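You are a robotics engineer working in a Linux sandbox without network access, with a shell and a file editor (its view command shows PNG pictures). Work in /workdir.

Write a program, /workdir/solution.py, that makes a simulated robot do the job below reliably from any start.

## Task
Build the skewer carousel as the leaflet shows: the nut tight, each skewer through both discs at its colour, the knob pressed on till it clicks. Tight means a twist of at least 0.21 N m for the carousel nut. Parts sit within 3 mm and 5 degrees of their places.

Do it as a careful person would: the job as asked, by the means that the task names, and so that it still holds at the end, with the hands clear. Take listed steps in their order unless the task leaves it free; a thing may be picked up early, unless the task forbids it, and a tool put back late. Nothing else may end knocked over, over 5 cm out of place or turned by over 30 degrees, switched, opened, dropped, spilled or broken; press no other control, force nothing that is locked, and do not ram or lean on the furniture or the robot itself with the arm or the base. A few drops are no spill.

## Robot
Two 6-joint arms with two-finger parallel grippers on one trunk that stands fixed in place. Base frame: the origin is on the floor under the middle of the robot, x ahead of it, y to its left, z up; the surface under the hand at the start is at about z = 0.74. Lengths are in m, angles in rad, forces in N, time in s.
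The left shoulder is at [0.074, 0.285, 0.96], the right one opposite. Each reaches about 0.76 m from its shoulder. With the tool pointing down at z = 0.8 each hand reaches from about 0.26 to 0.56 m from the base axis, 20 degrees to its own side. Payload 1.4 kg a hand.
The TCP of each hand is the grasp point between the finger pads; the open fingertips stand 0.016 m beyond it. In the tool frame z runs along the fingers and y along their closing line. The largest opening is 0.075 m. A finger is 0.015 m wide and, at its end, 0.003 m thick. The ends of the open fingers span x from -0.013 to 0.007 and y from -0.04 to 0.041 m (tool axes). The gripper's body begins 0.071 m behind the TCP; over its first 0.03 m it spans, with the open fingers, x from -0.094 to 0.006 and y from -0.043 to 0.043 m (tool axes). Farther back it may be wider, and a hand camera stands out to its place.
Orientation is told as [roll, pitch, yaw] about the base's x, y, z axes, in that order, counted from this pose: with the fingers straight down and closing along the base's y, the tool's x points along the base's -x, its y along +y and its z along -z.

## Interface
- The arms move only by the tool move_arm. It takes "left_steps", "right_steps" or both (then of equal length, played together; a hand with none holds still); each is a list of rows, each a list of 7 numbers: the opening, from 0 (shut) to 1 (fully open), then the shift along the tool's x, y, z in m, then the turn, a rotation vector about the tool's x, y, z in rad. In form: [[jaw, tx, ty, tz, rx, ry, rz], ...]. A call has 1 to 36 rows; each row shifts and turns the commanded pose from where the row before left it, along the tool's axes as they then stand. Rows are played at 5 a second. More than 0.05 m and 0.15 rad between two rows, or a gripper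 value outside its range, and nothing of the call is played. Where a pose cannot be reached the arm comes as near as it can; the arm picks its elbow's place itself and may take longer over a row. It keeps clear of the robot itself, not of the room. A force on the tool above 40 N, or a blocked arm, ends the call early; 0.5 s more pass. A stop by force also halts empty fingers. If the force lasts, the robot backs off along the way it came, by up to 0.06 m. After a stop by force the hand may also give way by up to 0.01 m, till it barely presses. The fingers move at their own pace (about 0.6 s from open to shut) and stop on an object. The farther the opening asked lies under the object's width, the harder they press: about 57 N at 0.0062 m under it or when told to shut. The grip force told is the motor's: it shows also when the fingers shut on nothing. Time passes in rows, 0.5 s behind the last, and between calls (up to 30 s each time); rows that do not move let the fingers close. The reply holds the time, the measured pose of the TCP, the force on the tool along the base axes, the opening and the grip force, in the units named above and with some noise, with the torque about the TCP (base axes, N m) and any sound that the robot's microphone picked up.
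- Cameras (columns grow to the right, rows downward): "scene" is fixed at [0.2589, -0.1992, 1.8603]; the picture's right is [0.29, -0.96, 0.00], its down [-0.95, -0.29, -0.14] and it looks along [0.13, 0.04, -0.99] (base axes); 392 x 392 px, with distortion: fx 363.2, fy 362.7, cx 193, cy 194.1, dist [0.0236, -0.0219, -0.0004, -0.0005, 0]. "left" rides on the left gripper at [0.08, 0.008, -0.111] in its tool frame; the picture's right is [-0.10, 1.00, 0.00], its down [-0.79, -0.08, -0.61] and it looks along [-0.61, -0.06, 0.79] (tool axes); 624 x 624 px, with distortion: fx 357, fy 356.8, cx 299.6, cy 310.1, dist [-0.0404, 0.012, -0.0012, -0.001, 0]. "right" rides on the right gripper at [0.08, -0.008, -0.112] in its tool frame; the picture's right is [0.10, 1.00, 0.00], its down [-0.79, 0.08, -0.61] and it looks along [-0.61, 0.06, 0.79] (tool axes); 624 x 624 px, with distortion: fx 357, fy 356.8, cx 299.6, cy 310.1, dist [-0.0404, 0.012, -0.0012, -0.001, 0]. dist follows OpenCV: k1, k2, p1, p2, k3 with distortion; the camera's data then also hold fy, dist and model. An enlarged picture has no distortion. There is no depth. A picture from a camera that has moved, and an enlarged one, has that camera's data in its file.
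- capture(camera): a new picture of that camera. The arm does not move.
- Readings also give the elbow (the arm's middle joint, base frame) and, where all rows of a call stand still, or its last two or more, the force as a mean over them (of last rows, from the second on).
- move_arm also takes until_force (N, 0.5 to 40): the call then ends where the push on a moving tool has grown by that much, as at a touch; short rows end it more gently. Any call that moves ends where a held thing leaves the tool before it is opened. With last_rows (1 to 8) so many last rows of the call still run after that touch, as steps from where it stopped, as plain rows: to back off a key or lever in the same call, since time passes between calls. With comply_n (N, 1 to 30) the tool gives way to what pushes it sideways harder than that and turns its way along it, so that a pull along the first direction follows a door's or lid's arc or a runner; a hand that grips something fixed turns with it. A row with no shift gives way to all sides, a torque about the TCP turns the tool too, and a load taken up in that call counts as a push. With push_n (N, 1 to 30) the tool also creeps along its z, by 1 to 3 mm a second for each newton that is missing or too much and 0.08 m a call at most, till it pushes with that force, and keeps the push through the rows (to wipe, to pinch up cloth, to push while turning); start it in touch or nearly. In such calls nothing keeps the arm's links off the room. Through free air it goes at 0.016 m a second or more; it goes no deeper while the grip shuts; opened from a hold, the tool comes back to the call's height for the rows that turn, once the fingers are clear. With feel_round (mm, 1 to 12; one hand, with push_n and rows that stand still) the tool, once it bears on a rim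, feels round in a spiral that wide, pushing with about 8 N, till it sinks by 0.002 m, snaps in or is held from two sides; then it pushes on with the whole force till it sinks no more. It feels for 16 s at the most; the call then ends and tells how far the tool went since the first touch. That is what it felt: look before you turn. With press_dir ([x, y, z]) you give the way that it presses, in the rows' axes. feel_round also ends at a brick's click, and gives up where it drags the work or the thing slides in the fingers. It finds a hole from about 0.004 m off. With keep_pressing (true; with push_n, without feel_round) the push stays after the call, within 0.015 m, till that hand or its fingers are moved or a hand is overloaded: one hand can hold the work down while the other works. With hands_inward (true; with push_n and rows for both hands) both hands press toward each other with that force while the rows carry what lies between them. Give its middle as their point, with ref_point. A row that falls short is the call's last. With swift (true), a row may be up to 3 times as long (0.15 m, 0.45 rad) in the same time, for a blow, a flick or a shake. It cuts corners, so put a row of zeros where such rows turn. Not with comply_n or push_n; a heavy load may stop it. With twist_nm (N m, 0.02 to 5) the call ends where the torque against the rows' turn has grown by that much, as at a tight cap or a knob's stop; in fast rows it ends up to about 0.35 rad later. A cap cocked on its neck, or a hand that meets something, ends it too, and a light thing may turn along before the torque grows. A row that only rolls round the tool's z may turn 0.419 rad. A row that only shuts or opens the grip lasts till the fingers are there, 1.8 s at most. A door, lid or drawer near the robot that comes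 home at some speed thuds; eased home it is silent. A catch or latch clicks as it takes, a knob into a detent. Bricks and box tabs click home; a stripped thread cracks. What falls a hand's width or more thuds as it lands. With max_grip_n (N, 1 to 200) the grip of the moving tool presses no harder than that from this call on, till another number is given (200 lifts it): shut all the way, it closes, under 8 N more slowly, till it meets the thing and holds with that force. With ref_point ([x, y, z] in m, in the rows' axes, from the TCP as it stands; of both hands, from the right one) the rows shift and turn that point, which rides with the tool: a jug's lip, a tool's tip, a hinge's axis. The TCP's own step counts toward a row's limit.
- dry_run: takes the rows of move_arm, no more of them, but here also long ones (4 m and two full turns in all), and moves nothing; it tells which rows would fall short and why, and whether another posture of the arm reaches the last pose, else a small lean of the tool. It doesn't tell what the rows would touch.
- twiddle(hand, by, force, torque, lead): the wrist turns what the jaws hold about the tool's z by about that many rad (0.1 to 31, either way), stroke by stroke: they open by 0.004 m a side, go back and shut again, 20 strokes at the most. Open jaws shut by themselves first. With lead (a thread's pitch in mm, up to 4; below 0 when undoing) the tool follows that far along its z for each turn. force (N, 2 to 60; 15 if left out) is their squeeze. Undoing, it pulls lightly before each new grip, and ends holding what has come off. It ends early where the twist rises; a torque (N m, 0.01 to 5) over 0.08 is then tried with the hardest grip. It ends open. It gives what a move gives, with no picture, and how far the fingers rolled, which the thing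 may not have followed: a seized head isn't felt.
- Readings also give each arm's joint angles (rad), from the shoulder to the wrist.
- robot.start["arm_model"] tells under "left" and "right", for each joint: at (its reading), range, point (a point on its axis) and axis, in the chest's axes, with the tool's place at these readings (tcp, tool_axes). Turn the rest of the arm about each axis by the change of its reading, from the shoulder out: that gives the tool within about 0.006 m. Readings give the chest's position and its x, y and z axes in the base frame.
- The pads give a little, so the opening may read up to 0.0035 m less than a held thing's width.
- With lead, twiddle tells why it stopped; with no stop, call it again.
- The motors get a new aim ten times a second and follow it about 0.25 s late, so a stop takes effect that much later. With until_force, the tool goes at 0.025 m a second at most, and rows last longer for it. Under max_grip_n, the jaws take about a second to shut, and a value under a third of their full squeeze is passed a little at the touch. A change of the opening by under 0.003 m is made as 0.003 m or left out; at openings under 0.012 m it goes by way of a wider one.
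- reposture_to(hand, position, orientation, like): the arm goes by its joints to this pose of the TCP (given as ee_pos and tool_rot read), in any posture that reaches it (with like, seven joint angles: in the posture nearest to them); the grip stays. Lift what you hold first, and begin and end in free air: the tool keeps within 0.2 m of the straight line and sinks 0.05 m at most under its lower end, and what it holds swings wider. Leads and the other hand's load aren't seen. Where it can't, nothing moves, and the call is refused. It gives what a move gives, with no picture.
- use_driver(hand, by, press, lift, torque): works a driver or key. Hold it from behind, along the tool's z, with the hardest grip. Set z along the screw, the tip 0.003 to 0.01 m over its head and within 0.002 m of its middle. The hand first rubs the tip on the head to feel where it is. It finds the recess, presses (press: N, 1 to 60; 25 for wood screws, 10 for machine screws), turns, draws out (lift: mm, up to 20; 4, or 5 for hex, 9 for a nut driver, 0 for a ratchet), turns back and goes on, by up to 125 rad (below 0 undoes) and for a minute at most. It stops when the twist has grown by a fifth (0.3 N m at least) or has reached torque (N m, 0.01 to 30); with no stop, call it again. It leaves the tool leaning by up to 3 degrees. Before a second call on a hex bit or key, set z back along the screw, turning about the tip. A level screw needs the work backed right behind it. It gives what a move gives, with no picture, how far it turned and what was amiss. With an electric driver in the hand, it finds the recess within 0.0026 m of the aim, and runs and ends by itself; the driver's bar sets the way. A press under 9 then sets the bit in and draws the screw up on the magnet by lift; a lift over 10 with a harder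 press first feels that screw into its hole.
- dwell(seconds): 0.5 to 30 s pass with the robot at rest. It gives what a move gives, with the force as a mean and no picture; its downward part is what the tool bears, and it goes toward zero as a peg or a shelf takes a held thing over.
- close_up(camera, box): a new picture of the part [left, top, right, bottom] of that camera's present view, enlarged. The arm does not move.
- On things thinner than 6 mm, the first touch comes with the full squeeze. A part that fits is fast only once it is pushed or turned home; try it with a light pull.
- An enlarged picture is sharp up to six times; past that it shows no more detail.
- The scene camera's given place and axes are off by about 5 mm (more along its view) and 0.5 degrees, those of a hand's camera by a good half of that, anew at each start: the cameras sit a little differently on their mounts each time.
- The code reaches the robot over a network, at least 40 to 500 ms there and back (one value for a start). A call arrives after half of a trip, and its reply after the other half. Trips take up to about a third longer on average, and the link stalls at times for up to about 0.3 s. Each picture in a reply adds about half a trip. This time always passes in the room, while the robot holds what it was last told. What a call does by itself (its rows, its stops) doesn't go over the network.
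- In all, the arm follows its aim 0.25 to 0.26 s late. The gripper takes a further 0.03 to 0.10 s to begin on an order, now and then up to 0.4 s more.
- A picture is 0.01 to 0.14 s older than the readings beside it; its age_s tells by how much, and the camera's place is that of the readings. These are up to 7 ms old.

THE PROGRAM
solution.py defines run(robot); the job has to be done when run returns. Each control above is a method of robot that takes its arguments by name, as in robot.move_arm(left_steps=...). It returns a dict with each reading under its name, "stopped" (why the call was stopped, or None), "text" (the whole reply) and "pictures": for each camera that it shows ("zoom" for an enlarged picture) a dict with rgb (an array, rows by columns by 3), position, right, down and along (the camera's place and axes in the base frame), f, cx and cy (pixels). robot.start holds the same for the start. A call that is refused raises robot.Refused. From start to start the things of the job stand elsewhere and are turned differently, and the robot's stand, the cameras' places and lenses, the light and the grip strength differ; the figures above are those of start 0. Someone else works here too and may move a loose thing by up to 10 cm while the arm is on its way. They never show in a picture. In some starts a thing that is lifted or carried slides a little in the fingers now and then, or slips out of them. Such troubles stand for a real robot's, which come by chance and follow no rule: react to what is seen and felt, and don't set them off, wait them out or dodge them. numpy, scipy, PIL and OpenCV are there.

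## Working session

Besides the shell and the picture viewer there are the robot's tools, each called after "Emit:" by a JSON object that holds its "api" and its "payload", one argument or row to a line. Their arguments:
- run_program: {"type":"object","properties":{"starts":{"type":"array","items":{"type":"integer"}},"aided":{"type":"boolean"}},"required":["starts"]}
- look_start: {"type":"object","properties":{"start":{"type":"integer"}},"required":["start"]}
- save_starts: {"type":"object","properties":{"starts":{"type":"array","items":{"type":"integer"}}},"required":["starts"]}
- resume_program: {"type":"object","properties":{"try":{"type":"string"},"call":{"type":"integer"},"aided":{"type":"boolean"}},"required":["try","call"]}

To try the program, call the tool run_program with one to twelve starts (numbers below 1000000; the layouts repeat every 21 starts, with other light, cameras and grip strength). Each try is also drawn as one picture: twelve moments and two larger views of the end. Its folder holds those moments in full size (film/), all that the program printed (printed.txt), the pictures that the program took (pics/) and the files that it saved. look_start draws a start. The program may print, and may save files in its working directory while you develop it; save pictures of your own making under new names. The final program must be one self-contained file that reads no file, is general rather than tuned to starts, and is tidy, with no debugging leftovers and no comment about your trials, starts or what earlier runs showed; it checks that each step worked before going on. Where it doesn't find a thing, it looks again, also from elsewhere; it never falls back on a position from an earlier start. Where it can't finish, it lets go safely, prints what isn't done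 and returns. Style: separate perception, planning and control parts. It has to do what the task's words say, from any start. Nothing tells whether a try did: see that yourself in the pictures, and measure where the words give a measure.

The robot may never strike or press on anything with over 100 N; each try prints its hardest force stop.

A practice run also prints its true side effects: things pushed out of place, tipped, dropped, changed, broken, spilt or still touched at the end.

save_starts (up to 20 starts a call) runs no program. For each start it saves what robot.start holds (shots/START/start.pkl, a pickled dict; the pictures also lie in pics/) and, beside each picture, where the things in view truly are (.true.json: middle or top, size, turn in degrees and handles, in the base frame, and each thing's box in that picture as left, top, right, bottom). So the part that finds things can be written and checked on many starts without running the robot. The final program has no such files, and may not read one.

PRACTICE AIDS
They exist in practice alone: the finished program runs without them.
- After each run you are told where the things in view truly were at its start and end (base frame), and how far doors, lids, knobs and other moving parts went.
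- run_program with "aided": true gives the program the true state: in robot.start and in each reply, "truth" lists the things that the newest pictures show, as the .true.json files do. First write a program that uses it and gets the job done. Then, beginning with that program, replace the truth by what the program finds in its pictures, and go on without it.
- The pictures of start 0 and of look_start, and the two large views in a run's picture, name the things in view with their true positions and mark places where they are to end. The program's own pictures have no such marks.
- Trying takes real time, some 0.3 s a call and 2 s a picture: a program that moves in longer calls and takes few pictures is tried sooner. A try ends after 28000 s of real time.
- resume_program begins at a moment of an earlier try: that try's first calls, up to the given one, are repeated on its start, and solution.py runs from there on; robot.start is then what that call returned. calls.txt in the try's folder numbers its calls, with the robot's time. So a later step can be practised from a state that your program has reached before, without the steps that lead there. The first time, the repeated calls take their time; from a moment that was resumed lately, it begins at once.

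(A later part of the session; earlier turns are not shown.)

```bash
cd /workdir; cat src/h_plan.py
```

```text
# ======================================================================================
# Planning: room for the hand, viewpoints, grasps and routes
# ======================================================================================

HOVER = 60 * MM
RETREAT = shift(z=-45 * MM)


def jaw_room(part):
    """The opening with which the fingers pass a part."""
    return 2 * part.band[0] + 14 * MM


def grasps(part):
    """Tool poses, in the part's frame, that have its axis across the pads; and what each shallow one costs."""
    _, bottom, top = part.band
    poses, costs = [], []
    for lean in np.arange(-60 if part.flat else -175, 61 if part.flat else 181, 5) * DEG:
        sine, cosine = math.sin(lean), math.cos(lean)
        drop = 5 * MM * abs(cosine) + max(4.5 * MM * sine, -9 * MM * sine)
        for rise in (0, 2.5 * MM, 5 * MM):
            depth = min(top - bottom - 2.2 * MM - drop, 12 * MM) - rise
            if depth > 0.5 * MM:
                T = tool_pose((top - depth if cosine > -0.01 else bottom + depth) * UP, 0, lean) @ pose(p=-PAD)
                poses += [pose(rot_z(yaw * DEG)) @ T for yaw in range(0, 360, 10)]
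                costs += [rise / (3 * MM)] * 36
    return np.array(poses), np.array(costs)


def raised(poses, lifts):
    """Each pose at each of these heights above itself, along a new axis."""
    return np.array([shift(z=lift) for lift in lifts]) @ np.asarray(poses)[..., None, :, :]


def backed(poses, lifts):
    """The same, but square to the closing line, so that the open fingers stay beside what is between them."""
    closing = np.asarray(poses)[..., :3, 1]
    run = raised(poses, np.zeros(len(lifts)))
    run[..., :3, 3] += unit(UP - closing * closing[..., 2:])[..., None, :] * np.array(lifts)[:, None]
    return run


def hand_points(poses, opening):
    """Points that fill the hand at these poses, and the room that each of them needs."""
    centres, radii = hand_balls(opening)
    need = radii + np.interp(-centres[:, 2], [-0.01, 0.02, 0.07], [1 * MM, 3 * MM, 6 * MM])
    return centres @ np.swapaxes(poses[..., :3, :3], -1, -2) + poses[..., None, :3, 3], need


def cheapest(bounds, exact, batch=40):
    """Index and cost of the cheapest choice, or None; exact(indices) is asked only where the bounds leave hope."""
    order = np.argsort(bounds)[:np.isfinite(bounds).sum()]
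    choice, least = None, np.inf
    for first in range(0, len(order), batch):
        indices = order[first:first + batch]
        if bounds[indices[0]] > least - 0.5:
            break
        costs = exact(indices)
        if costs.min() < least:
            choice, least = indices[costs.argmin()], costs.min()
    return choice, least


class Gate:
    """A height at which a part may be stopped on its way down, and the step in which to feel for the way."""

    OFFSETS = np.array([(0, 0), (0, 0), (1, 0), (-1, 0), (0, 1), (0, -1), (1, 1), (-1, 1), (-1, -1), (1, -1),
                        (2, 0), (-2, 0)])
    TURNS = (0, 1, -1, 2, -2, 0)

    def __init__(self, height, force, aside=0.0, yaw=0.0):
        self.height, self.force, self.aside, self.yaw = height, force, aside, yaw
        self.tries = len(self.TURNS if yaw else self.OFFSETS)

    def correction(self, hold, k):
        """The error that the hold is taken to have at the k-th try. A long part swings about the pads."""
        if self.yaw:
            return pose(rot_z(self.TURNS[k] * self.yaw))
        closing, pad = hold[1, :3], apply(inverse(hold), PAD)
        offset = self.aside * self.OFFSETS[k] @ [np.cross(closing, UP), closing]
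        return pose(p=offset) if norm(pad) < 0.07 else pose(turn_onto(-pad, offset - pad), pad) @ pose(p=-pad)


class Destination:
    """Where a part is to go: down the z axis of a place on the foot.

    home: how low it goes there. deep: how low the hand has to bring it at the least. lean: how the fingers
    had best lean there. seen: the place as the carrying hand last saw it; None until the part is brought
    over it, and again once it has been looked for there.
    """

    def __init__(self, part, foot, place=np.eye(4)):
        self.part, self.foot, self.place, self.seen = part, foot, place, None
        if part in SKEWERS:
            self.gates = [Gate(UPPER_HOLES, 6, aside=2 * MM), Gate(LOWER_HOLES, 6, aside=3 * MM)]
            self.deep, self.lean = part.seat + 6 * MM, 30 * DEG
        elif part.square:
            self.gates = [Gate(STUD_TOP, 6, aside=2.5 * MM), Gate(BAR_TOP, 9, yaw=7 * DEG)]
            self.deep = max(part.seat, 0.141 - part.shape.height)
            self.lean = (50 if part.seat < LOWER_HOLES else 38) * DEG
        else:
            self.gates = [Gate(STUD_TOP, 6, aside=1.2 * MM)]
            self.deep, self.lean = max(part.seat, THREAD_TOP), 25 * DEG
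        self.entry, self.home = self.gates[0].height, THREAD_TOP if part is NUT else part.seat
        self.hover = self.entry + 22 * MM
        self.detail = apply(place, ring(0.02, self.entry, 4)) if part in SKEWERS else FOOT.detail

    def tool(self, hold, height, yaw=0.0):
        """The tool pose that has the held part at this height over the place."""
        return self.seen @ upright(height * UP, yaw) @ inverse(hold)

    def height(self, T):
        """How high over the place a part at this pose is."""
        return difference(self.seen, T)[2]

    def runs(self, tools):
        """The tool poses that put the part in, for each grasp and each turn of the part."""
        goals = self.foot.T @ self.place @ self.part.turns
        run = raised(goals @ tools[:, None], (self.deep, self.entry + 4 * MM, self.hover))
        return np.concatenate([run, run[..., :1, :, :] @ RETREAT], -3)

    def costs(self, runs):
        tool = runs[..., 0, :, :]
        return np.abs(np.arctan2(-tool[..., 2, 0], -tool[..., 2, 2]) - self.lean) / (12 * DEG)


def skewer_place(hole, lower_yaw):
    """The line through one of the eight upper holes and its mate in a lower disc that is turned a little."""
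    upper = rot_z(hole * QUARTER / 2) @ [HOLE_CIRCLE, 0, UPPER_HOLES]
    lower = rot_z(hole * QUARTER / 2 + lower_yaw) @ [HOLE_CIRCLE, 0, LOWER_HOLES]
    return pose(turn_onto(UP, upper - lower), upper) @ shift(z=-UPPER_HOLES)


def handy_spot(world, foot, bases):
    """Where to slide the foot so that both arms can work on it; None if it is as well where it stands."""
    here = foot.T[:3, 3]
    steps = np.array([(x, y, 0) for x in np.arange(-0.26, 0.08, 0.01) for y in np.arange(-0.16, 0.16, 0.01)])
    corners = np.vstack([apply(T, body.corners) for body, T in world.fixtures] + [here - [0.05, 0, 0]])
    steps = steps[here[0] + steps[:, 0] >= max(0.35, corners[:, 0].min() + 0.05)]

    def cost(spots):
        far = norm(spots[..., None, :2] - bases[:, :2], axis=-1)
        return np.maximum(far - 0.45, 0).sum(-1) + 0.1 * norm(spots - here, axis=-1)

    def passable(indices):
        ways = np.linspace(0, 1, 9)[:, None] * steps[indices, None]
        room = world.distance(here + ways[:, :, None] + ring(FOOT.shape.radius, 4 * MM, 36), skip=foot).min(-1)
        return np.where(room.min(1) >= np.minimum(room[:, 0] - MM, 8 * MM), 100 * cost(here + steps[indices]), np.inf)

    choice, least = cheapest(100 * cost(here + steps), passable)
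    return upright(here + steps[choice], yaw_of(foot.T)) if least < 100 * (cost(here) - 0.025) else None


def free_spots(world, part):
    """Upright poses on the boards at which the part has room."""
    spots = np.array([(x, y, BOARD) for x, y in itertools.product(*(np.arange(*span, 0.03) for span in WORK_AREA.T))])
    borne = world.distance(spots[:, None] + ring(part.shape.radius + 0.01, -4 * MM, 8)).max(1) < 0
    clear = world.distance(spots + 0.01 * UP, fixtures=False) > part.shape.radius + 0.03
    return [upright(spot) for spot in spots[borne & clear]]


class Planner:
    """Plans for one arm among the things of the map. misses: tool poses at which a grasp has failed."""

    TRAVEL_ROOM = 12 * MM

    def __init__(self, world, side):
        self.world, self.calibration = world, world.calibrations[side]
        self.linkage = self.calibration.linkage
        self.outward = np.sign(self.linkage.base[1])
        self.solids, self.misses, self.least_margin, self.least_room = [], [], 0.07, 0.0

    def beside(self, solids):
        """This planner, minding these solids too."""
        other = copy.copy(self)
        other.solids = solids
        return other

    def lenient(self):
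        """This planner without its reserves, for a plan that is already under way."""
        other = copy.copy(self)
        other.least_margin, other.least_room = 0.01, -1.5 * MM
        return other

    def from_robot(self, X):
        """Distance of points from the robot's stand, its mast and the bases of both arms."""
        stand = corner_distance(X[..., 0] - 0.155, X[..., 2] - 0.865)
        base = np.hypot(X[..., 0] - self.linkage.base[0], np.abs(X[..., 1]) - abs(self.linkage.base[1]))
        return np.min([stand, norm(X[..., :2], axis=-1) - 0.1, corner_distance(base - 0.065, X[..., 2] - 1.0)], 0)

    def room(self, q, opening, load=None):
        """For each set of joint angles, the room that hand, forearm and load have beyond what they need."""
        T, joints, _ = self.linkage.frames(q)
        X, need = hand_points(T, opening)
        if load is not None:
            X = np.concatenate([X, load @ np.swapaxes(T[:, :3, :3], 1, 2) + T[:, None, :3, 3]], 1)
            need = np.r_[need, np.zeros(len(load))]
        room = (self.from_robot(X) - need).min(1)
        arm = np.array([[0, 0, 1], [0, 1, 0], [0.2, 0.8, 0], [0.4, 0.6, 0], [0.7, 0.3, 0]]) @ joints[:, 2:5]
        X, need = np.concatenate([X, arm], 1), np.r_[need, np.full(5, 0.05)]
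        room = np.minimum(room, (X[..., 2] - self.world.floor - need).min(1))
        for body, P in self.world.bodies() + self.solids:
            near = (gap(T, P) < 0.42) & (room > -0.02)
            if near.any():
                room[near] = np.minimum(room[near], (body.distance(apply(inverse(P), X[near])) - need).min(1))
        return room - self.least_room

    def strain(self, runs):
        """Cost of how near each run of poses takes the joints to their ends; infinite beyond them."""
        q = self.linkage.joints(runs)
        margin = self.linkage.margin(q).min(-1)
        cost = np.maximum(0, 1 - margin / 0.35) ** 2 * 2 + 0.25 * (q[..., 0, 4:] ** 2).sum(-1)
        return np.where(margin > self.least_margin, cost, np.inf)

    def crowding(self, runs, opening):
        """Cost of how near each run of poses takes the hand to things; infinite where it would touch."""
        cost = np.zeros(len(runs))
        for q in np.swapaxes(self.linkage.joints(runs), 0, 1):
            live = np.isfinite(cost)
            if live.any():
                room = self.room(q[live], opening)
                cost[live] += np.where(room > 0, np.maximum(0, 1 - room / (5 * MM)), np.inf) / runs.shape[1]
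        return 2 * cost

    def costs(self, runs, opening):
        cost = self.strain(runs)
        live = np.isfinite(cost)
        cost[live] += self.crowding(runs[live], opening)
        return cost

    def best(self, cost, runs, opening):
        """Index of the cheapest run, and its cost; None where there is none."""
        cost = cost + self.strain(runs)
        return cheapest(cost, lambda k: cost[k] + self.crowding(runs[k], opening))

    def rest(self):
        return self.linkage.tool([self.outward * 1.35, -0.15, 1.75, 1.45, 0, 0])

    def outlooks(self, attempt):
        """Poses from which the camera sees the arm's half of the work area; others at each attempt."""
        aside = (0, -0.25, 0.2)[attempt % 3]
        return [tool_pose(self.linkage.base * [1, 1, 0] + rot_z(self.outward * (swing + aside)) @ [far, 0, high],
                          self.outward * (0.6 * swing - aside), lean * DEG)
                for swing, far, high, lean in ((0.3, 0.25, 1.03, 5), (0.2, 0.34, 1.08, 25),
                                               (-0.5, 0.36, 1.08, 25), (-0.6, 0.3, 1.03, 5))]

    def viewpoint(self, target, bearing, opening, distance=0.21):
        """A pose from which the camera sees a point, turned by about bearing from the arm's own direction."""
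        grid = np.array(list(itertools.product(bearing + np.arange(-2, 3) * 15 * DEG, np.arange(5, 40, 10) * DEG,
                                               np.array([14, 22]) * DEG, distance + np.arange(8) * 0.03)))
        poses, costs = [], []
        for yaw, lean, aside, far in grid:
            T = tool_pose((0, 0, 0), heading(target - self.linkage.base) + yaw, lean)
            T[:3, 3] = target - apply(T @ self.calibration.lens, far * np.array([0, -math.sin(aside), math.cos(aside)]))
            poses.append(T)
            costs.append(abs(yaw - bearing) / (12 * DEG) + abs(lean - 20 * DEG) / (25 * DEG) + far / 0.05)
        poses = np.array(poses)
        eyes = (poses @ self.calibration.lens)[:, :3, 3]
        sights = target + (eyes - target)[:, None] * np.linspace(0.3, 1, 25)[:, None]
        blocked = self.world.distance(sights).min(1) < 8 * MM
        choice, cost = self.best(np.array(costs) + 4 * blocked, raised(poses, (0, -self.TRAVEL_ROOM)), opening)
        return (None if choice is None else poses[choice]), cost

    def placings(self, destination, tools, exact=True):
        """Costs of putting a part in its place, for each grasp and each turn of the part."""
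        runs = destination.runs(tools)
        return destination.costs(runs) + (self.costs(runs, jaw_room(destination.part)) if exact else self.strain(runs))

    def pick(self, thing, destination=None):
        """The best grasp by which a thing can be taken and then put in its place, and its cost.
        A thing that the map has a little inside of what it rests on is taken to be higher."""
        points = apply(thing.T, thing.part.points)
        sunk = -min((points[:, 2] - TABLE).min(), self.world.distance(points, skip=thing).min())
        tools, cost = grasps(thing.part)
        runs = backed(shift(z=0 if thing.part in SKEWERS else np.clip(sunk, 0, 6 * MM)) @ thing.T @ tools,
                      (0, 0.012, 0.025, HOVER))
        cost = cost + self.strain(runs) + 8 * runs[:, 0, 2, 1] ** 2
        for T in self.misses:
            cost += 2 * (gap(runs[:, 0], T) < 0.03) * (np.abs(runs[:, 0, :3, 1] @ T[:3, 1]) > math.cos(25 * DEG))
        tools, runs, cost = (array[np.isfinite(cost)] for array in (tools, runs, cost))

        def onward(indices, exact):
            return 0.0 if destination is None else self.placings(destination, tools[indices], exact).min(1)

        def total(indices):
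            costs = cost[indices] + self.crowding(runs[indices], jaw_room(thing.part))
            live = np.isfinite(costs)
            costs[live] += onward(indices[live], True)
            return costs

        choice, least = cheapest(cost + onward(slice(None), False), total, 16)
        return (None if choice is None else tools[choice]), least

    def release_height(self, destination, hold):
        """How low the held part can be brought."""
        heights = np.r_[np.arange(destination.deep, destination.part.seat, -2 * MM), destination.part.seat]
        poses = raised(destination.tool(hold, 0), heights)
        free = np.isfinite(self.costs(np.stack([poses, poses @ RETREAT], 1), jaw_room(destination.part)))
        return heights[max(0, np.argmin(np.r_[free, False]) - 1)]

    def setting_down(self, part, hold, origin):
        """A tool pose that has the held part back where it came from, or else upright on a free spot."""
        spots = np.array([origin] + free_spots(self.world, part))
        tools = (spots[:, None] @ part.turns).reshape(-1, 4, 4) @ inverse(hold)
        cost = np.repeat(np.r_[0, np.full(len(spots) - 1, 5.0)], len(part.turns))
        choice, _ = self.best(cost, backed(tools, (0, 0.02, HOVER)), jaw_room(part))
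        return None if choice is None else tools[choice]

    def hauling(self, foot, goal, opening):
        """A grasp on the foot's shaft by which it can be slid to the goal, and its cost."""
        grid = list(itertools.product(np.arange(0.09, 0.175, 0.01), range(4), np.arange(25, 61, 5) * DEG))
        tools = np.array([tool_pose(z * UP, k * QUARTER, lean) @ pose(p=-PAD * [1, 0, 0.3]) for z, k, lean in grid])
        runs = np.stack([tools, tools @ RETREAT], 1)
        cost = np.array(grid)[:, 0] / 0.02 + self.costs(goal @ runs, opening)
        choice, cost = self.best(cost, foot.T @ runs, opening)
        return (None if choice is None else tools[choice]), cost

    def sweep(self, nut):
        """The grasp from which a nut at this pose can be turned far clockwise; how far, and the cost."""
        tools, shallow = grasps(NUT)
        tools = tools[shallow == 0]
        runs = np.concatenate([raised(nut @ tools, (0, THREAD_TOP - NUT.seat)), (nut @ tools @ RETREAT)[:, None]], 1)
        lean = np.arctan2(-tools[:, 2, 0], -tools[:, 2, 2])
        cost = (self.costs(runs, jaw_room(NUT)) + np.abs(lean - 20 * DEG) / (15 * DEG)).reshape(-1, 36)
        steps = np.arange(17)
        means = np.cumsum([np.roll(cost, k, 1).ravel() for k in steps], 0) / (steps[:, None] + 1)
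        totals = (means + 100 / np.maximum(steps[:, None], 1))[4:]
        count, choice = np.unravel_index(totals.argmin(), totals.shape)
        return tools[choice], (count + 4) * 10 * DEG, totals.min()

    def pressing(self, top):
        """A tool pose, given from that of a thing's top, in which the shut fingertips bear on it; and its cost."""
        grid = np.array(list(itertools.product(np.arange(0, 360, 15), (0, 10, 20, 30)))) * DEG
        tools = np.array([tool_pose((0, 0, 0), yaw, lean) @ pose(p=-FINGERTIPS) for yaw, lean in grid])
        choice, cost = self.best(grid[:, 1] / (20 * DEG), raised(top @ tools, (7 * MM, 30 * MM)), 0.0)
        return (None if choice is None else tools[choice]), cost

    def meeting(self, giver, part, hold, destination):
        """How to take a part over from the other arm, given its planner: that arm's pose and this one's grasp."""
        opening, back = jaw_room(part), np.array([shift(z=-d) for d in (0, 0.02, HOVER)])
        tools, cost = grasps(part)
        solids = hand_blocks(opening) + hand_blocks(2 * part.band[0]) + WRIST_AND_CAMERA
        for batch in np.array_split(np.arange(len(tools)), 20):
            X, need = hand_points(hold @ tools[batch], opening)
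            room = np.min([(solid.distance(X) - need).min(1) for solid in solids], 0)
            cost[batch] += np.where(room > 0, 2 * np.maximum(0, 1 - room / (8 * MM)), np.inf)
        live = np.flatnonzero(np.isfinite(cost))
        cost[live] += self.placings(destination, tools[live], exact=False).min(1)
        order = np.argsort(cost)[:min(np.isfinite(cost).sum(), 120)]
        tools = tools[order]
        cost = cost[order] + self.placings(destination, tools).min(1)
        offers = np.array([tool_pose(p, -giver.outward * yaw * DEG, lean * DEG) @ pose(rot_z(roll * DEG))
                           for p in itertools.product((0.3, 0.38), (-0.05, 0.05), (1.02, 1.09))
                           for yaw in range(0, 101, 20) for lean in range(30, 121, 15) for roll in range(-90, 91, 30)])
        effort = giver.strain(offers[:, None] @ back)
        offers, effort = offers[np.isfinite(effort)], effort[np.isfinite(effort)]
        runs = ((offers @ hold)[:, None] @ tools).reshape(-1, 1, 4, 4) @ back
        bounds = (effort[:, None] + cost).ravel() + self.strain(runs)

        def total(k):
            offer = offers[k[0] // len(tools)]
            arm = arm_solids(giver.linkage, giver.linkage.joints(offer), opening)
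            return (bounds[k] + self.beside(arm).crowding(runs[k], opening)
                    + giver.crowding((offer @ back)[None], opening))

        choice, _ = cheapest(np.where(bounds < bounds.min(initial=np.inf) + 4, bounds, np.inf), total, 1)
        return (None, None) if choice is None else (offers[choice // len(tools)], tools[choice % len(tools)])

    def leg(self, a, b, step=0.012):
        """Joint angles from a to b, so dense that no point of the hand moves by much more than step."""
        reach = np.array([0.55, 0.55, 0.4, 0.25, 0.2, 0.12])
        return np.linspace(a, b, 2 + int(norm((b - a) * reach) / step))

    def waypoints(self, start, goal):
        """Poses above and behind both ends of a route, and near the arm's base."""
        found, base = [], self.linkage.base * [1, 1, 0]
        for T in self.linkage.tool(np.array([start, goal])):
            out = unit((T[:3, 3] - base) * [1, 1, 0])
            found += [pose(p=up * UP - back * out) @ T for up, back in ((0.04, 0), (0.1, 0), (0.03, 0.07), (0.1, 0.1))]
            found.append(T @ shift(z=-0.06))
            lean = np.clip(tilt_of(T @ pose(FINGERS_DOWN)), 20 * DEG, 50 * DEG)
            found += [tool_pose(base + far * out + high * UP, heading(out), lean)
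                      for far, high in ((0.27, 0.93), (0.3, 1.02), (0.42, 1.0), (0.33, 1.1))]
        q = self.linkage.joints(np.array(found))
        return q[self.linkage.margin(q) > self.least_margin]

    def route(self, start, goal, opening, load=None):
        """Joint angles to pass on the shortest free way from start to goal, or None."""
        nodes = np.vstack([start, goal, self.waypoints(start, goal)])
        room = np.minimum(self.room(nodes, opening, load) - 1 * MM, self.TRAVEL_ROOM)
        lengths = 0.3 * norm(nodes[:, None] - nodes, axis=2) + 0.05
        cramped = np.r_[False, False, room[2:] < min(self.TRAVEL_ROOM, room[:2].max())]
        lengths[cramped], lengths[:, cramped] = 0, 0
        free = set()
        while True:
            before = dijkstra(lengths, indices=1, return_predecessors=True)[1]
            if before[0] < 0:
                return None
            way = [0]
            while way[-1] != 1:
                way.append(before[way[-1]])
            for a, b in zip(way, way[1:]):
                if (a, b) not in free:
                    leg = self.leg(nodes[a], nodes[b])
                    rise = np.arange(len(leg)) * 1.5 * MM
                    need = np.minimum(self.TRAVEL_ROOM, np.minimum(room[a] + rise, room[b] + rise[::-1]))
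                    if (self.room(leg, opening, load) < need).any():
                        lengths[a, b] = lengths[b, a] = 0
                        break
                    free.add((a, b))
            else:
                return nodes[way]
```

```bash
cd /workdir; cat src/i_hand.py src/j_scout.py
```

```text
# ======================================================================================
# Control: one hand
# ======================================================================================

class Trouble(Exception):
    """A step did not go as planned."""


class Hand:
    """Moves one arm to true poses, allowing for what its readings miss.

    command: the joint angles that the robot aims at. sure: whether these are known; a stop shifts them.
    """

    PLAY = 0.0025

    def __init__(self, robot, side, world):
        self.robot, self.side = robot, side
        self.calibration, self.planner = world.calibrations[side], Planner(world, side)
        self.linkage = self.calibration.linkage
        self.reply, self.sense = robot.start, np.zeros(6)
        self.command, self.sure = self.read_joints, True
        self.opening = min(self.reading('finger_gap'), FULL_OPENING)
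        self.load = self.hold = self.partner = None
        self.heard = ''

    def reading(self, name):
        return self.reply[self.side + '_' + name]

    @property
    def read_joints(self):
        return self.linkage.joints(read_pose(self.reply, self.side))

    @property
    def joints(self):
        q = self.read_joints
        return q + self.calibration.correction(q, self.sense)

    @property
    def pose(self):
        return self.linkage.tool(self.joints)

    @property
    def camera(self):
        return self.pose @ self.calibration.lens

    def solids(self):
        load = [] if self.load is None else [(self.load, self.pose @ self.hold)]
        return arm_solids(self.linkage, self.joints, self.reading('finger_gap')) + load

    def grips(self, part):
        return -3.5 * MM < self.reading('finger_gap') - 2 * part.band[0] < 1.5 * MM

    def send(self, commands, **options):
        """Plays commanded joint angles as rows; tells why the robot stopped, if it did."""
        jaw = float(np.clip(self.opening / FULL_OPENING, 0, 1))
        dense, last = [], self.command
        for q in commands:
            d = difference(*self.linkage.tool(np.array([last, q])))
            dense += list(np.linspace(last, q, 2 + int(max(norm(d[:3]) / 0.045, norm(d[3:]) / 0.14)))[1:])
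            last = q
        for first in range(0, len(dense), 36):
            path = np.array([self.command] + dense[first:first + 36])
            poses, before = self.linkage.tool(path), self.read_joints
            rows = [[jaw, *difference(a, b).tolist()] for a, b in zip(poses, poses[1:])]
            self.reply = self.robot.move_arm(**{self.side + '_steps': rows}, **options)
            self.heard += str(self.reply.get('heard') or '')
            stopped = self.reply['stopped'] or ('out of reach' if 'hand out of reach' in self.reply['text'] else None)
            passed = [] if stopped else list(path[1:-1] + before - path[0])
            for step in np.diff([before] + passed + [self.read_joints], axis=0):
                self.sense = np.clip(self.sense + step / self.PLAY, -1, 1)
            self.command = self.read_joints if stopped else path[-1]
            if stopped:
                self.sure = False
                return stopped
        return None

    def reassure(self):
        """Tells the robot anew what to aim at, so that a long move ends where it should."""
        T = self.linkage.tool(self.command)
        angles = Rotation.from_matrix(T[:3, :3] @ FINGERS_DOWN).as_euler('xyz')
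        try:
            self.reply = self.robot.reposture_to(hand=self.side, position=T[:3, 3].tolist(), orientation=angles.tolist(),
                                                 like=self.reading('joint angles'))
            self.sure = not self.reply['stopped']
        except self.robot.Refused:
            print('REPOSTURE REFUSED', sys.exc_info()[1])  # DEBUG
            self.sure = False

    def follow(self, path, keep=True, **options):
        """Moves along true joint angles. With keep, the present lead of the command over the arm stays."""
        lead, sense, last, commands = self.command - self.read_joints, self.sense, self.joints, []
        for k, q in enumerate(path):
            sense, last = np.clip(sense + (q - last) / self.PLAY, -1, 1), q
            share = 1 if keep else 1 - (k + 1) / len(path)
            commands.append(q - self.calibration.correction(q, sense) + share * lead)
        return self.send(commands, **options)

    def slide(self, goal, step=0.012, **options):
        """Moves the tool along a straight line; tells why the robot stopped, if it did."""
        start = self.pose
        d = difference(start, goal)
        count = 1 + int(max(norm(d[:3]) / step, norm(d[3:]) / 0.08))
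        path = self.linkage.joints(np.array([blend(start, goal, (k + 1) / count) for k in range(count)]))
        if self.linkage.margin(path).min() < -0.03:
            raise Trouble('out of reach')
        return self.follow(path, **options)

    def glide(self, goal, **options):
        """A slide through free air."""
        stopped = self.slide(goal, **options)
        if stopped:
            raise Trouble(stopped)

    def sink(self, goal, force, step=4 * MM):
        """Slides to the goal or until something holds out against that force; tells how far it stays short.
        The joints' own friction can stop it too, so it goes on as long as that gets it on."""
        way = unit(apply(goal, PAD) - apply(self.pose, PAD))

        def short():
            return (apply(goal, PAD) - apply(self.pose, PAD)) @ way

        for k in range(7):
            before = short()
            stopped = self.slide(goal, step, until_force=force + 2 * min(k, 2))
            trace(self, 'sink', goal)  # DEBUG
            if stopped and 'as was asked' not in stopped:
                raise Trouble(stopped)
            if -way @ self.reading('ft_force') > force + 2:
                self.relax()
                break
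            if short() < 1.5 * MM or (k and before - short() < 1.2 * MM):
                break
        return short()

    def rest(self):
        if gap(self.pose, self.planner.rest()) > 0.03:
            self.travel(self.planner.rest(), alone=False)

    def travel(self, goal, alone=True):
        """Goes to a pose by a free route; with alone, the other hand first gets out of the way."""
        if alone:
            self.partner.rest()
        if not self.sure:
            self.reassure()
        q = self.linkage.joints(goal)
        load = None if self.load is None else apply(self.hold, self.load.points)
        opening = max(self.opening, self.reading('finger_gap'))
        planner = self.planner.beside(self.partner.solids())
        way = planner.route(self.joints, q, opening, load) if self.linkage.margin(q) > 0 else None
        if way is None:
            raise Trouble('no free route')
        path = []
        for a, b in zip(way, way[1:]):
            share = np.linspace(0, 1, 1 + len(self.planner.leg(a, b, 0.035 if load is None else 0.025)))[1:, None]
            path += list(a + (b - a) * (share + share ** 2 * (3 - 2 * share)) / 2)
        stopped = self.follow(path, keep=False)
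        trace(self, 'travel', goal)  # DEBUG
        if stopped or gap(self.pose, goal) > 0.02:
            self.command, self.sure = self.read_joints, False
            raise Trouble(stopped or 'the arm fell short')

    def settle(self, goal, point=PAD, within=0.8 * MM, tries=4):
        """Corrects the pose until a point of the tool frame is where the goal has it."""
        for k in range(tries):
            now = self.pose
            if norm(apply(now, point) - apply(goal, point)) < within and norm(difference(now, goal)[3:]) < 0.01:
                return
            self.glide(blend(now, goal, 0.7 if k else 1.0))

    def set_jaws(self, opening, **options):
        self.opening = opening
        self.send([self.command] * 2, **options)

    def relax(self):
        """Lets the command go to where the arm is, so that nothing is pushed."""
        self.send([self.read_joints])

    def let_go(self, opening):
        self.relax()
        self.set_jaws(opening)
        self.load = None


# ======================================================================================
# Control: moving the cameras to find things
# ======================================================================================

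class Scout:
    """Finds the missing things of the job and enters them in the map."""

    ROUNDS, HINTS_TRIED = 3, 4
    BEARINGS = [(-32, 32), (45, -10), (-45, 10)]

    def __init__(self, world, eyes, hands, foot):
        self.world, self.eyes, self.hands, self.foot = world, eyes, hands, foot
        self.missing, self.glances, self.views, self.in_vain, self.rounds = [], [], None, [], 0

    def take_stock(self):
        lacking = list(KIT)
        for part in ([thing.part for thing in self.world.things] + [part for part, _ in self.foot.riders]
                     + [hand.load for hand in self.hands]):
            if part in lacking:
                lacking.remove(part)
        self.missing = [self.foot] * (self.foot not in self.world.things) + [Thing(part) for part in lacking]

    def face(self, target, bearing, hands=None, distance=0.21):
        """Brings the camera that suits best before a point, and returns its hand."""
        choices = [(*hand.planner.viewpoint(target, bearing, hand.reading('finger_gap'), distance), hand)
                   for hand in hands or [hand for hand in self.hands if hand.load is None]]
        T, _, hand = min(choices, key=lambda c: c[1] + 10 * norm(target - c[2].linkage.base))
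        if T is None:
            raise Trouble('no viewpoint')
        hand.travel(T)
        return hand

    def look_around(self):
        self.glances, self.views = [], None
        for hand in sorted(self.hands, key=lambda hand: -gap(hand.pose, hand.planner.rest())):
            for T in hand.planner.outlooks(self.rounds):
                hand.travel(T)
                self.glances.append(self.eyes.glance(hand))
        self.rounds += 1

    def look_near(self, place):
        self.glances, self.views, hands = [], None, None
        for bearing in (-30 * DEG, 0, 30 * DEG):
            hands = [self.face(np.r_[place[:2], BOARD], bearing, hands, 0.3)]
            self.glances.append(self.eyes.glance(hands[0]))

    def overviews(self):
        if self.views is None:
            self.views = [Overview(picture, self.eyes.camera(picture)) for picture in self.glances]
        return self.views

    def hints(self, thing):
        """Poses at which the thing may be, and their ranks; a foot that carries things shows by the topmost flat one."""
        top, level = thing.part, TABLE if thing.part is FOOT else BOARD - 2 * MM
        for rider, T in thing.riders:
            top, level = (rider, TABLE + T[2, 3]) if rider.flat else (top, level)
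        poses, ranks = likely_places(top, self.overviews(), level)
        if thing.part is FOOT:
            poses[:, :3, :3], poses[:, 2, 3] = rot_z(yaw_of(thing.T)), TABLE
        if thing.part in self.world.traces:
            ranks = ranks + 0.25 * (norm((poses[:, :3, 3] - self.world.traces[thing.part])[:, :2], axis=1) < 0.15)
        return poses, ranks

    def examine(self, kin, hint, bearings):
        """Looks from two sides at a place. Returns which of the kindred things is there, with its views."""
        part = kin[0].part
        slack = 0.045 if part.flat else 0.012 if part in SKEWERS else 0.018
        distance = 0.19 + 1.1 * part.shape.radius + 0.3 * part.shape.height
        poses = {thing: rest_poses(thing.part, hint) for thing in kin}
        hand = self.face(apply(hint, part.middle), bearings[0] * DEG, distance=distance)
        first = self.eyes.picture(hand, np.vstack([apply(T, part.points) for T in poses[kin[0]]]), slack)
        trials = [(thing, fit) for thing in kin for fit in self.eyes.recognise(first, thing, poses[thing], slack)[:3]]
        debug(self.eyes, [first], *max(((t.shape.plain(), f, 'first ' + t.part.name) for t, f in trials), key=lambda x: x[1].score))  # DEBUG
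        trials = [(thing, fit, self.eyes.camera(first) @ fit.T) for thing, fit in trials if fit.score > Eyes.SEEN]
        if not trials:
            return None, []
        thing, _, T = max(trials, key=lambda trial: trial[1].merit)
        self.face(apply(T, thing.part.middle), bearings[1] * DEG, [hand], distance)
        second = self.eyes.picture(hand, apply(T, thing.part.points), 0.7 * slack)
        keep('examine', part.name, hint, [first, second], self.eyes)  # DEBUG
        pairs = [(thing, fit, self.eyes.recognise(second, thing, [T], 0.7 * slack)[0]) for thing, fit, T in trials]
        thing, *fits = max(pairs, key=lambda pair: pair[1].merit * pair[2].merit)
        print('   pairs', ' | '.join('%s %d %.2f %.2f' % (t.part.name, tilt_of(self.eyes.camera(first) @ a.T) / DEG, a.score, b.score) for t, a, b in pairs))  # DEBUG
        views = list(zip((first, second), fits))
        return (thing, views) if self.eyes.believable(thing, views) else (None, [])

    def enter(self, thing, views):
        fits = self.eyes.turned(thing, views)
        thing.T = self.eyes.camera(views[0][0]) @ fits[0].T
        thing.memory = thing.T, spread(0.1, 1.0)
        self.world.things.append(thing)
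        self.missing.remove(thing)
        for (picture, _), fit in zip(views, fits):
            self.eyes.note(thing, picture, fit)
            debug(self.eyes, [picture], thing.shape, fit, 'found ' + thing.part.name)  # DEBUG

    def study(self, thing):
        """More views of a large thing, which also tell the arms' errors. They count only if the hand that found it
        sees it at the same place in the end; tells whether it did."""
        finder = next(hand for hand in self.hands if hand.side == thing.sightings[-1].side)
        bearings = (0, -32, 32) if thing.part is FOOT and finder.partner.load is None else ()
        self.views, stayed = None, False
        try:
            for hand, bearing in [(finder.partner, a) for a in bearings] + [(finder, 0)]:
                self.face(apply(thing.T, thing.part.middle), bearing * DEG, [hand], 0.3 if thing.part is FOOT else 0.22)
                detail = thing.part.detail if bearing == 0 else ()
                seen = self.eyes.look(hand, thing, 0.012 if hand is finder else 0.045, detail)
            stayed = seen
        finally:
            if not stayed:
                thing.sightings = []
                self.world.remove(thing)
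                self.world.solve()
        return stayed

    def search(self, thing):
        """Tries the likeliest places that the latest glances show; one that was tried in vain ranks lower."""
        part = thing.part
        others = [other for pair in LOOK_ALIKES if part in pair for other in pair if other is not part]
        kin = [thing] + [next((t for t in self.missing if t.part is other), Thing(other)) for other in others]
        poses, ranks = self.hints(thing)
        cores = poses[:, :3, :3] @ part.core + poses[:, :3, 3]
        for _ in range(self.HINTS_TRIED):
            free = self.world.distance(cores, fixtures=False) > min(0.6 * part.shape.radius, 10 * MM)
            if thing not in self.missing or not free.any():
                return
            spots = np.reshape([spot for other, spot in self.in_vain if other is part], (-1, 3))
            tries = (norm(cores[:, None] - spots, axis=2) < 25 * MM).sum(1)
            k = np.where(free, ranks - 0.25 * tries, -np.inf).argmax()
            self.in_vain.append((part, cores[k]))
            found, views = self.examine(kin, poses[k], self.BEARINGS[tries[k] % 3])
            if found in self.missing:
                self.in_vain.pop()
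                self.enter(found, views)

    def find(self, wanted):
        """Searches for all that is missing, and again from elsewhere while one of the wanted parts is."""
        self.take_stock()
        try:
            for round_ in range(self.ROUNDS):
                if not any(thing.part in wanted for thing in self.missing):
                    break
                near = round_ != 1 and len(wanted) == 1 and wanted[0] in self.world.traces
                things = [thing for thing in self.missing if thing.part is wanted[0] or not near]
                for k, thing in enumerate(things):
                    self.world.floor = BOARD + 5 * MM + max([t.shape.height for t in self.missing] + [0.04])
                    if k == 0:
                        self.look_near(self.world.traces[wanted[0]]) if near else self.look_around()
                    if thing in self.missing:
                        self.search(thing)
                        if thing.part.flat and thing not in self.missing and not self.study(thing):
                            self.missing.insert(0, thing)
                        if self.foot in self.missing:
                            break
        finally:
            self.world.floor = TABLE
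        if not self.world.fixtures:
            racked = [thing for thing in self.world.things if thing.part in SKEWERS and tilt_of(thing.T) < 0.2]
            self.world.fixtures = find_boards(self.overviews()) + ([rack_under(racked)] if len(racked) > 1 else [])
        self.views = None

    def need(self, part):
        """The things of this kind that stand about; searches if the map has none."""
        if not any(thing.part is part for thing in self.world.things):
            self.find([part])
        things = [thing for thing in self.world.things if thing.part is part]
        if not things:
            raise Trouble(f'no {part.name} is to be seen')
        return things
```

```bash
cd /workdir; cat src/e_map.py src/g_eyes.py
```

```text
# ======================================================================================
# Perception: the map of things, and the errors of the arms, estimated together
# ======================================================================================

def read_pose(reply, side):
    return pose(Rotation.from_euler('xyz', reply[side + '_tool_rot']).as_matrix() @ FINGERS_DOWN,
                reply[side + '_ee_pos'])


class Calibration:
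    """What the readings of one arm miss: offset, sag and play of each joint, and the camera's seat."""

    SIGMAS = np.repeat([1.5 * DEG, 0.04, 0.12 * DEG, 3 * MM, 0.5 * DEG], [6, 6, 6, 3, 3])
    HAND_MIDDLE = (-0.04, 0, -0.1)

    def __init__(self, start, side):
        self.linkage = Linkage(start, side)
        self.view = Picture(start['pictures'][side])
        self.mount = inverse(read_pose(start, side)) @ self.view.camera
        self.errors = np.zeros(24)

    @property
    def lens(self):
        """The camera's pose in the tool frame."""
        return self.mount @ twist(self.errors[18:])

    def terms(self, q, sense):
        T, points, axes = self.linkage.frames(q)
        lever = (axes * np.cross(apply(T, self.HAND_MIDDLE) - points, -UP)).sum(1)
        return np.hstack([np.eye(6), np.diag(lever), np.diag(sense)])

    def correction(self, q, sense):
        """What to add to the joints' readings; sense tells which way each joint last moved."""
        return self.terms(q, sense) @ self.errors[:18]

    def camera(self, q, sense):
        """The camera's pose, and how each error moves it (in its own axes)."""
        terms = self.terms(q, sense)
        T, points, axes = self.linkage.frames(q + terms @ self.errors[:18])
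        C = T @ self.lens
        rates = np.c_[np.cross(axes, C[:3, 3] - points) @ C[:3, :3], axes @ C[:3, :3]].T
        return C, np.c_[rates @ terms, np.eye(6)]


class Thing:
    """A part at a pose. level: the height it is known to stand upright on. riders: parts set on it."""

    def __init__(self, part, T=np.eye(4), level=None):
        self.part, self.shape, self.T, self.level = part, part.shown, T, level
        self.sightings, self.riders = [], []
        self.memory = T, spread(0.1, 1.0)

    def bodies(self):
        return [(self.part, self.T)] + [(part, self.T @ T) for part, T in self.riders]

    def set_riders(self, riders):
        """Once the square bar is covered, the black disc's holes show how the whole is turned."""
        self.riders, self.shape = riders, copy.copy(self.part.shown)
        self.shape.covers = [(part.shape, T) for part, T in riders if part in SKEWERS]
        for part, T in riders:
            if part not in SKEWERS:
                self.shape = self.shape.topped(part.shape, T[2, 3], part is BLACK_DISC is not riders[-1][0])

    def priors(self):
        if self.level is None:
            return [self.memory]
        standing = upright([*self.T[:2, 3], self.level], yaw_of(self.T))
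        return [self.memory, (standing, spread([1e3, 1e3, 0.3 * MM], 0.15 * DEG, 1e3))]


class Sighting:
    """A thing's fitted pose in a picture of a hand's camera."""

    def __init__(self, picture, fit, shape):
        self.side, self.q, self.sense, self.T = picture.side, picture.q, picture.sense, fit.T
        ray = np.r_[inverse(fit.T)[:3, 3], 0, 0, 0]
        size = max(shape.radius, shape.height / 2)
        self.covariance = fit.covariance + np.outer(ray, ray) * (0.08 * MM / size) ** 2


class Map:
    """Least squares over the errors of both arms (24 each) and the pose of each thing.

    fixtures: the boards and the rack, as (solid, pose). floor: the height under which something may be
    that has not been found yet. traces: where each part that has left the map was last.
    """

    COLUMNS = {'left': slice(0, 24), 'right': slice(24, 48)}
    JOINT_NOISE = 0.08 * DEG

    def __init__(self, start):
        self.calibrations = {side: Calibration(start, side) for side in self.COLUMNS}
        self.things, self.fixtures, self.floor, self.traces = [], [], TABLE, {}
        self.known = np.diag(np.tile(Calibration.SIGMAS, 2) ** -2.0)
        self.known_pull = np.zeros(48)

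    @property
    def errors(self):
        return np.concatenate([c.errors for c in self.calibrations.values()])

    def bodies(self, skip=None, fixtures=True):
        return self.fixtures * fixtures + [body for thing in self.things if thing is not skip for body in thing.bodies()]

    def distance(self, points, fixtures=True, skip=None):
        """Distance of points from the nearest thing or fixture."""
        distances = [body.distance(apply(inverse(T), points)) for body, T in self.bodies(skip, fixtures)]
        return np.min(distances + [np.ones(np.shape(points)[:-1])], 0)

    def compare(self, thing, sighting):
        """Miss of the sighting, its rates of change, and the share of it that the arm's model can't tell."""
        camera, rates = self.calibrations[sighting.side].camera(sighting.q, sighting.sense)
        expected = inverse(camera) @ thing.T
        rates = carry(expected) @ rates
        J = np.c_[np.zeros((6, 48)), np.eye(6)]
        J[:, self.COLUMNS[sighting.side]] = -rates
        noise = rates[:, :6] @ rates[:, :6].T * self.JOINT_NOISE ** 2
        return difference(sighting.T, expected), J, noise + np.linalg.inv(spread(0.3 * MM, 0.1 * DEG))

    def equations(self, thing):
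        """The thing's normal equations for the arms' errors alone, and how its pose follows from them."""
        H, g = np.zeros((54, 54)), np.zeros(54)
        for anchor, information in thing.priors():
            H[48:, 48:] += information
            g[48:] += information @ difference(anchor, thing.T)
        for sighting in thing.sightings:
            miss, J, noise = self.compare(thing, sighting)
            W = np.linalg.inv(noise + sighting.covariance)
            W /= 1 + miss @ W @ miss / 30
            H += J.T @ W @ J
            g += J.T @ W @ miss
        follow = np.linalg.solve(H[48:, 48:], np.c_[H[48:, :48], g[48:]])
        reduced = np.c_[H[:48, :48], g[:48]] - H[:48, 48:] @ follow
        return reduced[:, :48], reduced[:, 48], follow

    def solve(self, rounds=3):
        things = [t for t in self.things if t.sightings]
        for _ in range(rounds):
            blocks = [self.equations(t) for t in things]
            H = self.known + sum(b[0] for b in blocks)
            step = -np.linalg.solve(H, self.known @ self.errors - self.known_pull + sum(b[1] for b in blocks))
            for side, columns in self.COLUMNS.items():
                self.calibrations[side].errors += step[columns]
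            for thing, (_, _, follow) in zip(things, blocks):
                thing.T = thing.T @ twist(-follow @ np.r_[step, 1])

    def learn_seat(self, side, fit):
        """Takes in where the camera saw its own fingers."""
        lens = self.calibrations[side].lens
        J = np.zeros((6, 48))
        J[:, self.COLUMNS[side]][:, 18:] = -carry(inverse(lens))
        W = np.linalg.inv(fit.covariance + np.linalg.inv(spread(0.4 * MM, 1.0 * DEG)))
        self.known += J.T @ W @ J
        self.known_pull += J.T @ W @ (J @ self.errors - difference(fit.T, inverse(lens)))

    def loosen(self, thing, T=None, shift_sigma=0.1, turn_sigma=1.0):
        """The thing may have moved: its sightings stay only as what they tell about the arms."""
        H, g, _ = self.equations(thing)
        self.known += H
        self.known_pull += H @ self.errors - g
        thing.T = thing.T if T is None else T
        thing.sightings, thing.memory = [], (thing.T, spread(shift_sigma, turn_sigma))

    def remove(self, thing):
        self.loosen(thing)
        self.things.remove(thing)
        self.traces[thing.part] = thing.T[:3, 3]

    def as_seen(self, thing):
        """The thing's pose with the arm's momentary error put on it, for a move from where it was last seen."""
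        sighting = thing.sightings[-1]
        miss, _, noise = self.compare(thing, sighting)
        return thing.T @ twist(-noise @ np.linalg.solve(noise + sighting.covariance, miss))


# ======================================================================================
# Perception: looking at things with the hands' cameras
# ======================================================================================

class Eyes:
    """Takes pictures and keeps the map up to date from them."""

    CLEAR, SEEN, CONFIRMED = 0.55, 0.42, 0.35

    def __init__(self, robot, world):
        self.robot, self.world = robot, world

    def picture(self, hand, points=None, slack=0.0):
        """An enlarged picture of these points (base frame), or of the camera's whole view."""
        view = hand.calibration.view
        low, high = np.zeros(2), view.size
        if points is not None:
            X = apply(inverse(hand.camera), points)
            pixels = view.project(np.vstack([X + aside for aside in ring(slack, 0, 4)]))
            low, high = np.clip([pixels.min(0), pixels.max(0)], 0, view.size)
            width = np.clip((high - low).max() + 16, view.size[0] / 6, view.size.min())
            low = np.clip((low + high - width) / 2, 0, view.size - width)
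            high = low + width
        reply = self.robot.close_up(camera=hand.side, box=[int(v) for v in (*low, *high)])
        picture = Picture(reply['pictures']['zoom'])
        picture.truth = reply.get('truth', [])  # DEBUG
        picture.side, picture.sense, picture.opening = hand.side, hand.sense, hand.reading('finger_gap')
        picture.q = hand.linkage.joints(picture.camera @ inverse(hand.calibration.mount))
        picture.load = [] if hand.load is None else [(hand.load.shape, hand.hold)]
        picture.partner = hand.partner.solids()
        return picture

    def glance(self, hand):
        """A picture of the camera's whole view, with the hand and its load masked."""
        picture = self.picture(hand)
        covers = [block.corners for block in hand_blocks(picture.opening)]
        covers += [] if hand.load is None else [apply(hand.hold, hand.load.points)]
        for corners in covers:
            pixels = picture.project(apply(inverse(hand.calibration.lens), corners)).clip(-3000, 3000)
            cv2.fillConvexPoly(picture.clear, cv2.convexHull(np.int32(pixels)), 0)
        picture.clear = cv2.erode(picture.clear, np.ones((17, 17)), borderType=cv2.BORDER_CONSTANT, borderValue=0)
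        return picture

    def camera(self, picture):
        return self.world.calibrations[picture.side].camera(picture.q, picture.sense)[0]

    def screens(self, picture, shape, T, skip=None):
        """What may stand between the camera and a shape at pose T (camera frame)."""
        tool, back = inverse(self.world.calibrations[picture.side].lens), inverse(self.camera(picture))
        found = [(block, tool) for block in hand_blocks(picture.opening)]
        found += [(load, tool @ hold) for load, hold in picture.load if load is not shape]
        sight = apply(T, UP * shape.height / 2)
        for body, P in self.world.bodies(skip) + picture.partner:
            if isinstance(body, Block):
                found += [(body, back @ P)] * bool(apply(P, body.corners)[:, 2].max() > BOARD + 0.01)
                continue
            middle = apply(back @ P, body.middle)
            nearest = sight * np.clip(middle @ sight / (sight @ sight), 0, 1)
            if norm(middle - nearest) < sum(math.hypot(s.radius, s.height / 2) for s in (shape, body.shape)):
                found.append((body.shape, back @ P))
        return found

    def fits(self, pictures, shape, poses, slack, information, skip=None, tries=3):
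        """Fits of a shape near these poses (base frame), best first. With much slack, also nearer, farther and tilted."""
        guesses = inverse(self.camera(pictures[0])) @ np.array(poses)
        if slack > 30 * MM:
            guesses = np.array([pose(p=farther * T[:3, 3]) @ T @ pose(turn(tilt)) for T in guesses
                                for farther in (0, -0.05, 0.05, -0.1, 0.1) for tilt in (0 * UP, *ring(5 * DEG, 0, 4))])
            tries += 6
        return search_shape(pictures, shape, guesses, slack, information,
                            self.screens(pictures[0], shape, guesses[0], skip), tries)

    def share(self, picture, material, X):
        """How much of these points (camera frame) has the material's hue."""
        sample = self.world.calibrations[picture.side].view.tones(1.0).reshape(-1, 3)[::7]
        return materials(picture.tones_at(X), sample)[material].mean()

    def check_fingers(self, hand):
        """Finds where the camera sits from the hand's own fingers."""
        shape = finger_shape(hand.reading('finger_gap'))
        picture = self.picture(hand, apply(hand.pose, np.vstack(shape.lines)))
        fit = search_shape([picture], shape, [inverse(hand.calibration.lens)], 8 * MM, spread(4 * MM, 0.4 * DEG))[0]
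        if fit.score > self.SEEN:
            self.world.learn_seat(hand.side, fit)
            self.world.solve()

    def note(self, thing, picture, fit):
        thing.sightings.append(Sighting(picture, fit, thing.shape))
        self.world.solve()

    def pictures_of(self, hand, part, T, slack, detail):
        pictures = [self.picture(hand, apply(T, part.points), slack)]
        return pictures + ([self.picture(hand, apply(T, detail), slack / 2)] if len(detail) else [])

    def look(self, hand, thing, slack=6 * MM, detail=()):
        """Looks at a thing, and closer at the points of detail; tells whether it is where the map has it.
        The farther off it seems, the clearer it has to be."""
        part = thing.part
        pictures = self.pictures_of(hand, part, thing.T, slack, detail)
        fit = self.fits(pictures, thing.shape, [thing.T], slack, spread(10 * MM, 3 * DEG, 5 * DEG), thing, 2)[0]
        miss = norm(apply(self.camera(pictures[0]) @ fit.T, part.middle) - apply(thing.T, part.middle))
        debug(self, pictures, thing.shape, fit, 'look ' + part.name, difference(thing.T, self.camera(pictures[0]) @ fit.T))  # DEBUG
        there = fit.score > np.interp(miss, [6 * MM, 15 * MM], [self.CONFIRMED, self.CLEAR])
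        if part in SKEWERS:
            there &= part is max(SKEWERS, key=lambda kind: self.share(pictures[0], kind.material, apply(fit.T, part.flesh)))
        if there:
            self.note(thing, pictures[0], fit)
        return there

    def look_at_load(self, hand):
        """Finds how the held part sits in the fingers; tells whether it was seen."""
        part, lens = hand.load, hand.calibration.lens

        def swivels(T, degrees):
            return [inverse(lens) @ pose(rot_y(a * DEG), PAD) @ pose(p=-PAD) @ lens @ T for a in degrees]

        guess = inverse(lens) @ hand.hold
        pictures = self.pictures_of(hand, part, hand.pose @ hand.hold, 5 * MM, part.detail)
        screens = self.screens(pictures[0], part.shape, guess)
        at_pads = carry(inverse(hand.hold) @ pose(p=PAD))
        firm = at_pads.T @ np.diag(np.array([1.2 * MM, 0.6 * MM, 1.2 * MM, DEG, 2 * DEG, DEG]) ** -2) @ at_pads
        fit = fit_shape(pictures, part.shape, guess, firm, screens, (20, 12, 6, 3))
        slid = search_shape(pictures, part.shape, swivels(guess, (0, 4, -4, 9, -9, 16, -16, 25, -25)), 10 * MM,
                            firm / 5, screens, 4)[0]
        fit = slid if slid.score > fit.score + 0.06 else fit
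        if part.point is not None:
            starts = swivels(fit.T, np.arange(-7, 7.1, 0.5))
            scores = [fit_shape(pictures[1:], part.point, T, spread(0.6 * MM, 0.3 * DEG), screens, (8, 4)).score
                      for T in starts]
            if max(scores) > 0.3:
                fit = fit_shape(pictures, part.shape, starts[np.argmax(scores)], firm, screens, (6, 3))
            print('   tip %.2f at %.1f' % (max(scores), np.argmax(scores) / 2 - 7))  # DEBUG
        debug(self, pictures, part.shape, fit, ('slid ' if fit is slid else 'load ') + part.name, difference(hand.hold, lens @ fit.T))  # DEBUG
        if fit.score > self.CONFIRMED:
            hand.hold = lens @ fit.T
        return fit.score > self.CONFIRMED

    def look_at_rider(self, hand, foot, part, place, rise):
        """The pose on the foot of a part that should be at a place or up to rise above it; None if unseen."""
        T, shape = self.world.as_seen(foot) @ place, part.shown
        points = part.points[part.points[:, 2] > shape.height - 0.065]
        picture = self.picture(hand, np.vstack([apply(P, points) for P in (T, shift(z=rise) @ T)]), 3 * MM)
        T = inverse(self.camera(picture)) @ T
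        screens = [s for s in self.screens(picture, shape, T @ shift(z=rise / 2)) if s[0] is not part.shape]
        information = spread([0.7 * MM, 0.7 * MM, 3 * MM], DEG, 3 * DEG)
        fit = max((fit_shape([picture], shape, T @ shift(z=z), information, screens, (16, 10, 6, 3))
                   for z in np.arange(0, rise + MM, 2.5 * MM)), key=lambda f: f.merit)
        debug(self, [picture], shape, fit, 'rider ' + part.name, difference(T, fit.T))  # DEBUG
        return place @ inverse(T) @ fit.T if fit.score > self.CONFIRMED else None

    def recognise(self, picture, thing, poses, slack):
        """Fits of a thing's round edges near any of these poses, best first and no two alike."""
        tilt = 4 * DEG if len(poses) == 1 else 12 * DEG
        found = []
        for fit in self.fits([picture], thing.shape.plain(), poses, slack, spread(10 * MM, tilt), thing,
                             min(24, 1 + len(poses))):
            if all(gap(fit.T, other.T) > 4 * MM or fit.T[:3, 2] @ other.T[:3, 2] < 0.99 for other in found):
                found.append(fit)
        return found

    def turned(self, thing, views):
        """Fits of the thing's whole shape, given (picture, fit of its round edges) for some views."""
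        shape, marks = thing.shape, thing.shape.marks()
        views = [(picture, fit.T, self.screens(picture, shape, fit.T, thing)) for picture, fit in views]

        def match(yaw):
            return sum(fit_shape([picture], marks, T @ pose(rot_z(yaw)), spread(0.3 * MM, 0.3 * DEG, 1.5 * DEG),
                                 screens, (5,)).score for picture, T, screens in views)

        def redness(yaw):
            rings = ring(HOLE_CIRCLE + 7 * MM, 4.4 * MM + (BLACK_DISC.seat if thing.part is FOOT else 0), 4)
            return sum(self.share(picture, 'red', apply(T @ pose(rot_z(yaw)), rings)) for picture, T, _ in views)

        yaw = max(np.arange(-45, 45, 3) * DEG, key=match) if thing.part.square else 0.0
        if any(part is BLACK_DISC for part, _ in thing.bodies()):
            yaw = max((yaw, wrap(yaw + QUARTER / 2, QUARTER)), key=redness)
        return [fit_shape([picture], shape, T @ pose(rot_z(yaw)), spread(10 * MM, 3 * DEG), screens, (6, 4, 3))
                for picture, T, screens in views]

    def believable(self, thing, views):
        """Whether the fits show a thing of the right hue that rests on something and is not yet in the map."""
        part = thing.part
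        poses = [self.camera(picture) @ fit.T for picture, fit in views]
        lowest = np.mean([apply(T, part.points)[:, 2].min() for T in poses])
        hue = 1.0 if part.material in ('black', 'steel') else np.mean(
            [self.share(picture, part.material, apply(fit.T, part.flesh)) for picture, fit in views])
        print('   believe low %.0f hue %.2f apart %.1f %.1f' % ((lowest - TABLE) / MM, hue, gap(*poses) / MM, math.acos(min(1, poses[0][:3, 2] @ poses[1][:3, 2])) / DEG))  # DEBUG
        return (min(fit.score for _, fit in views) > self.SEEN and hue > 0.4 and -0.015 < lowest - TABLE < 0.035
                and self.world.distance(apply(poses[0], part.core), fixtures=False) > 2 * MM)
```

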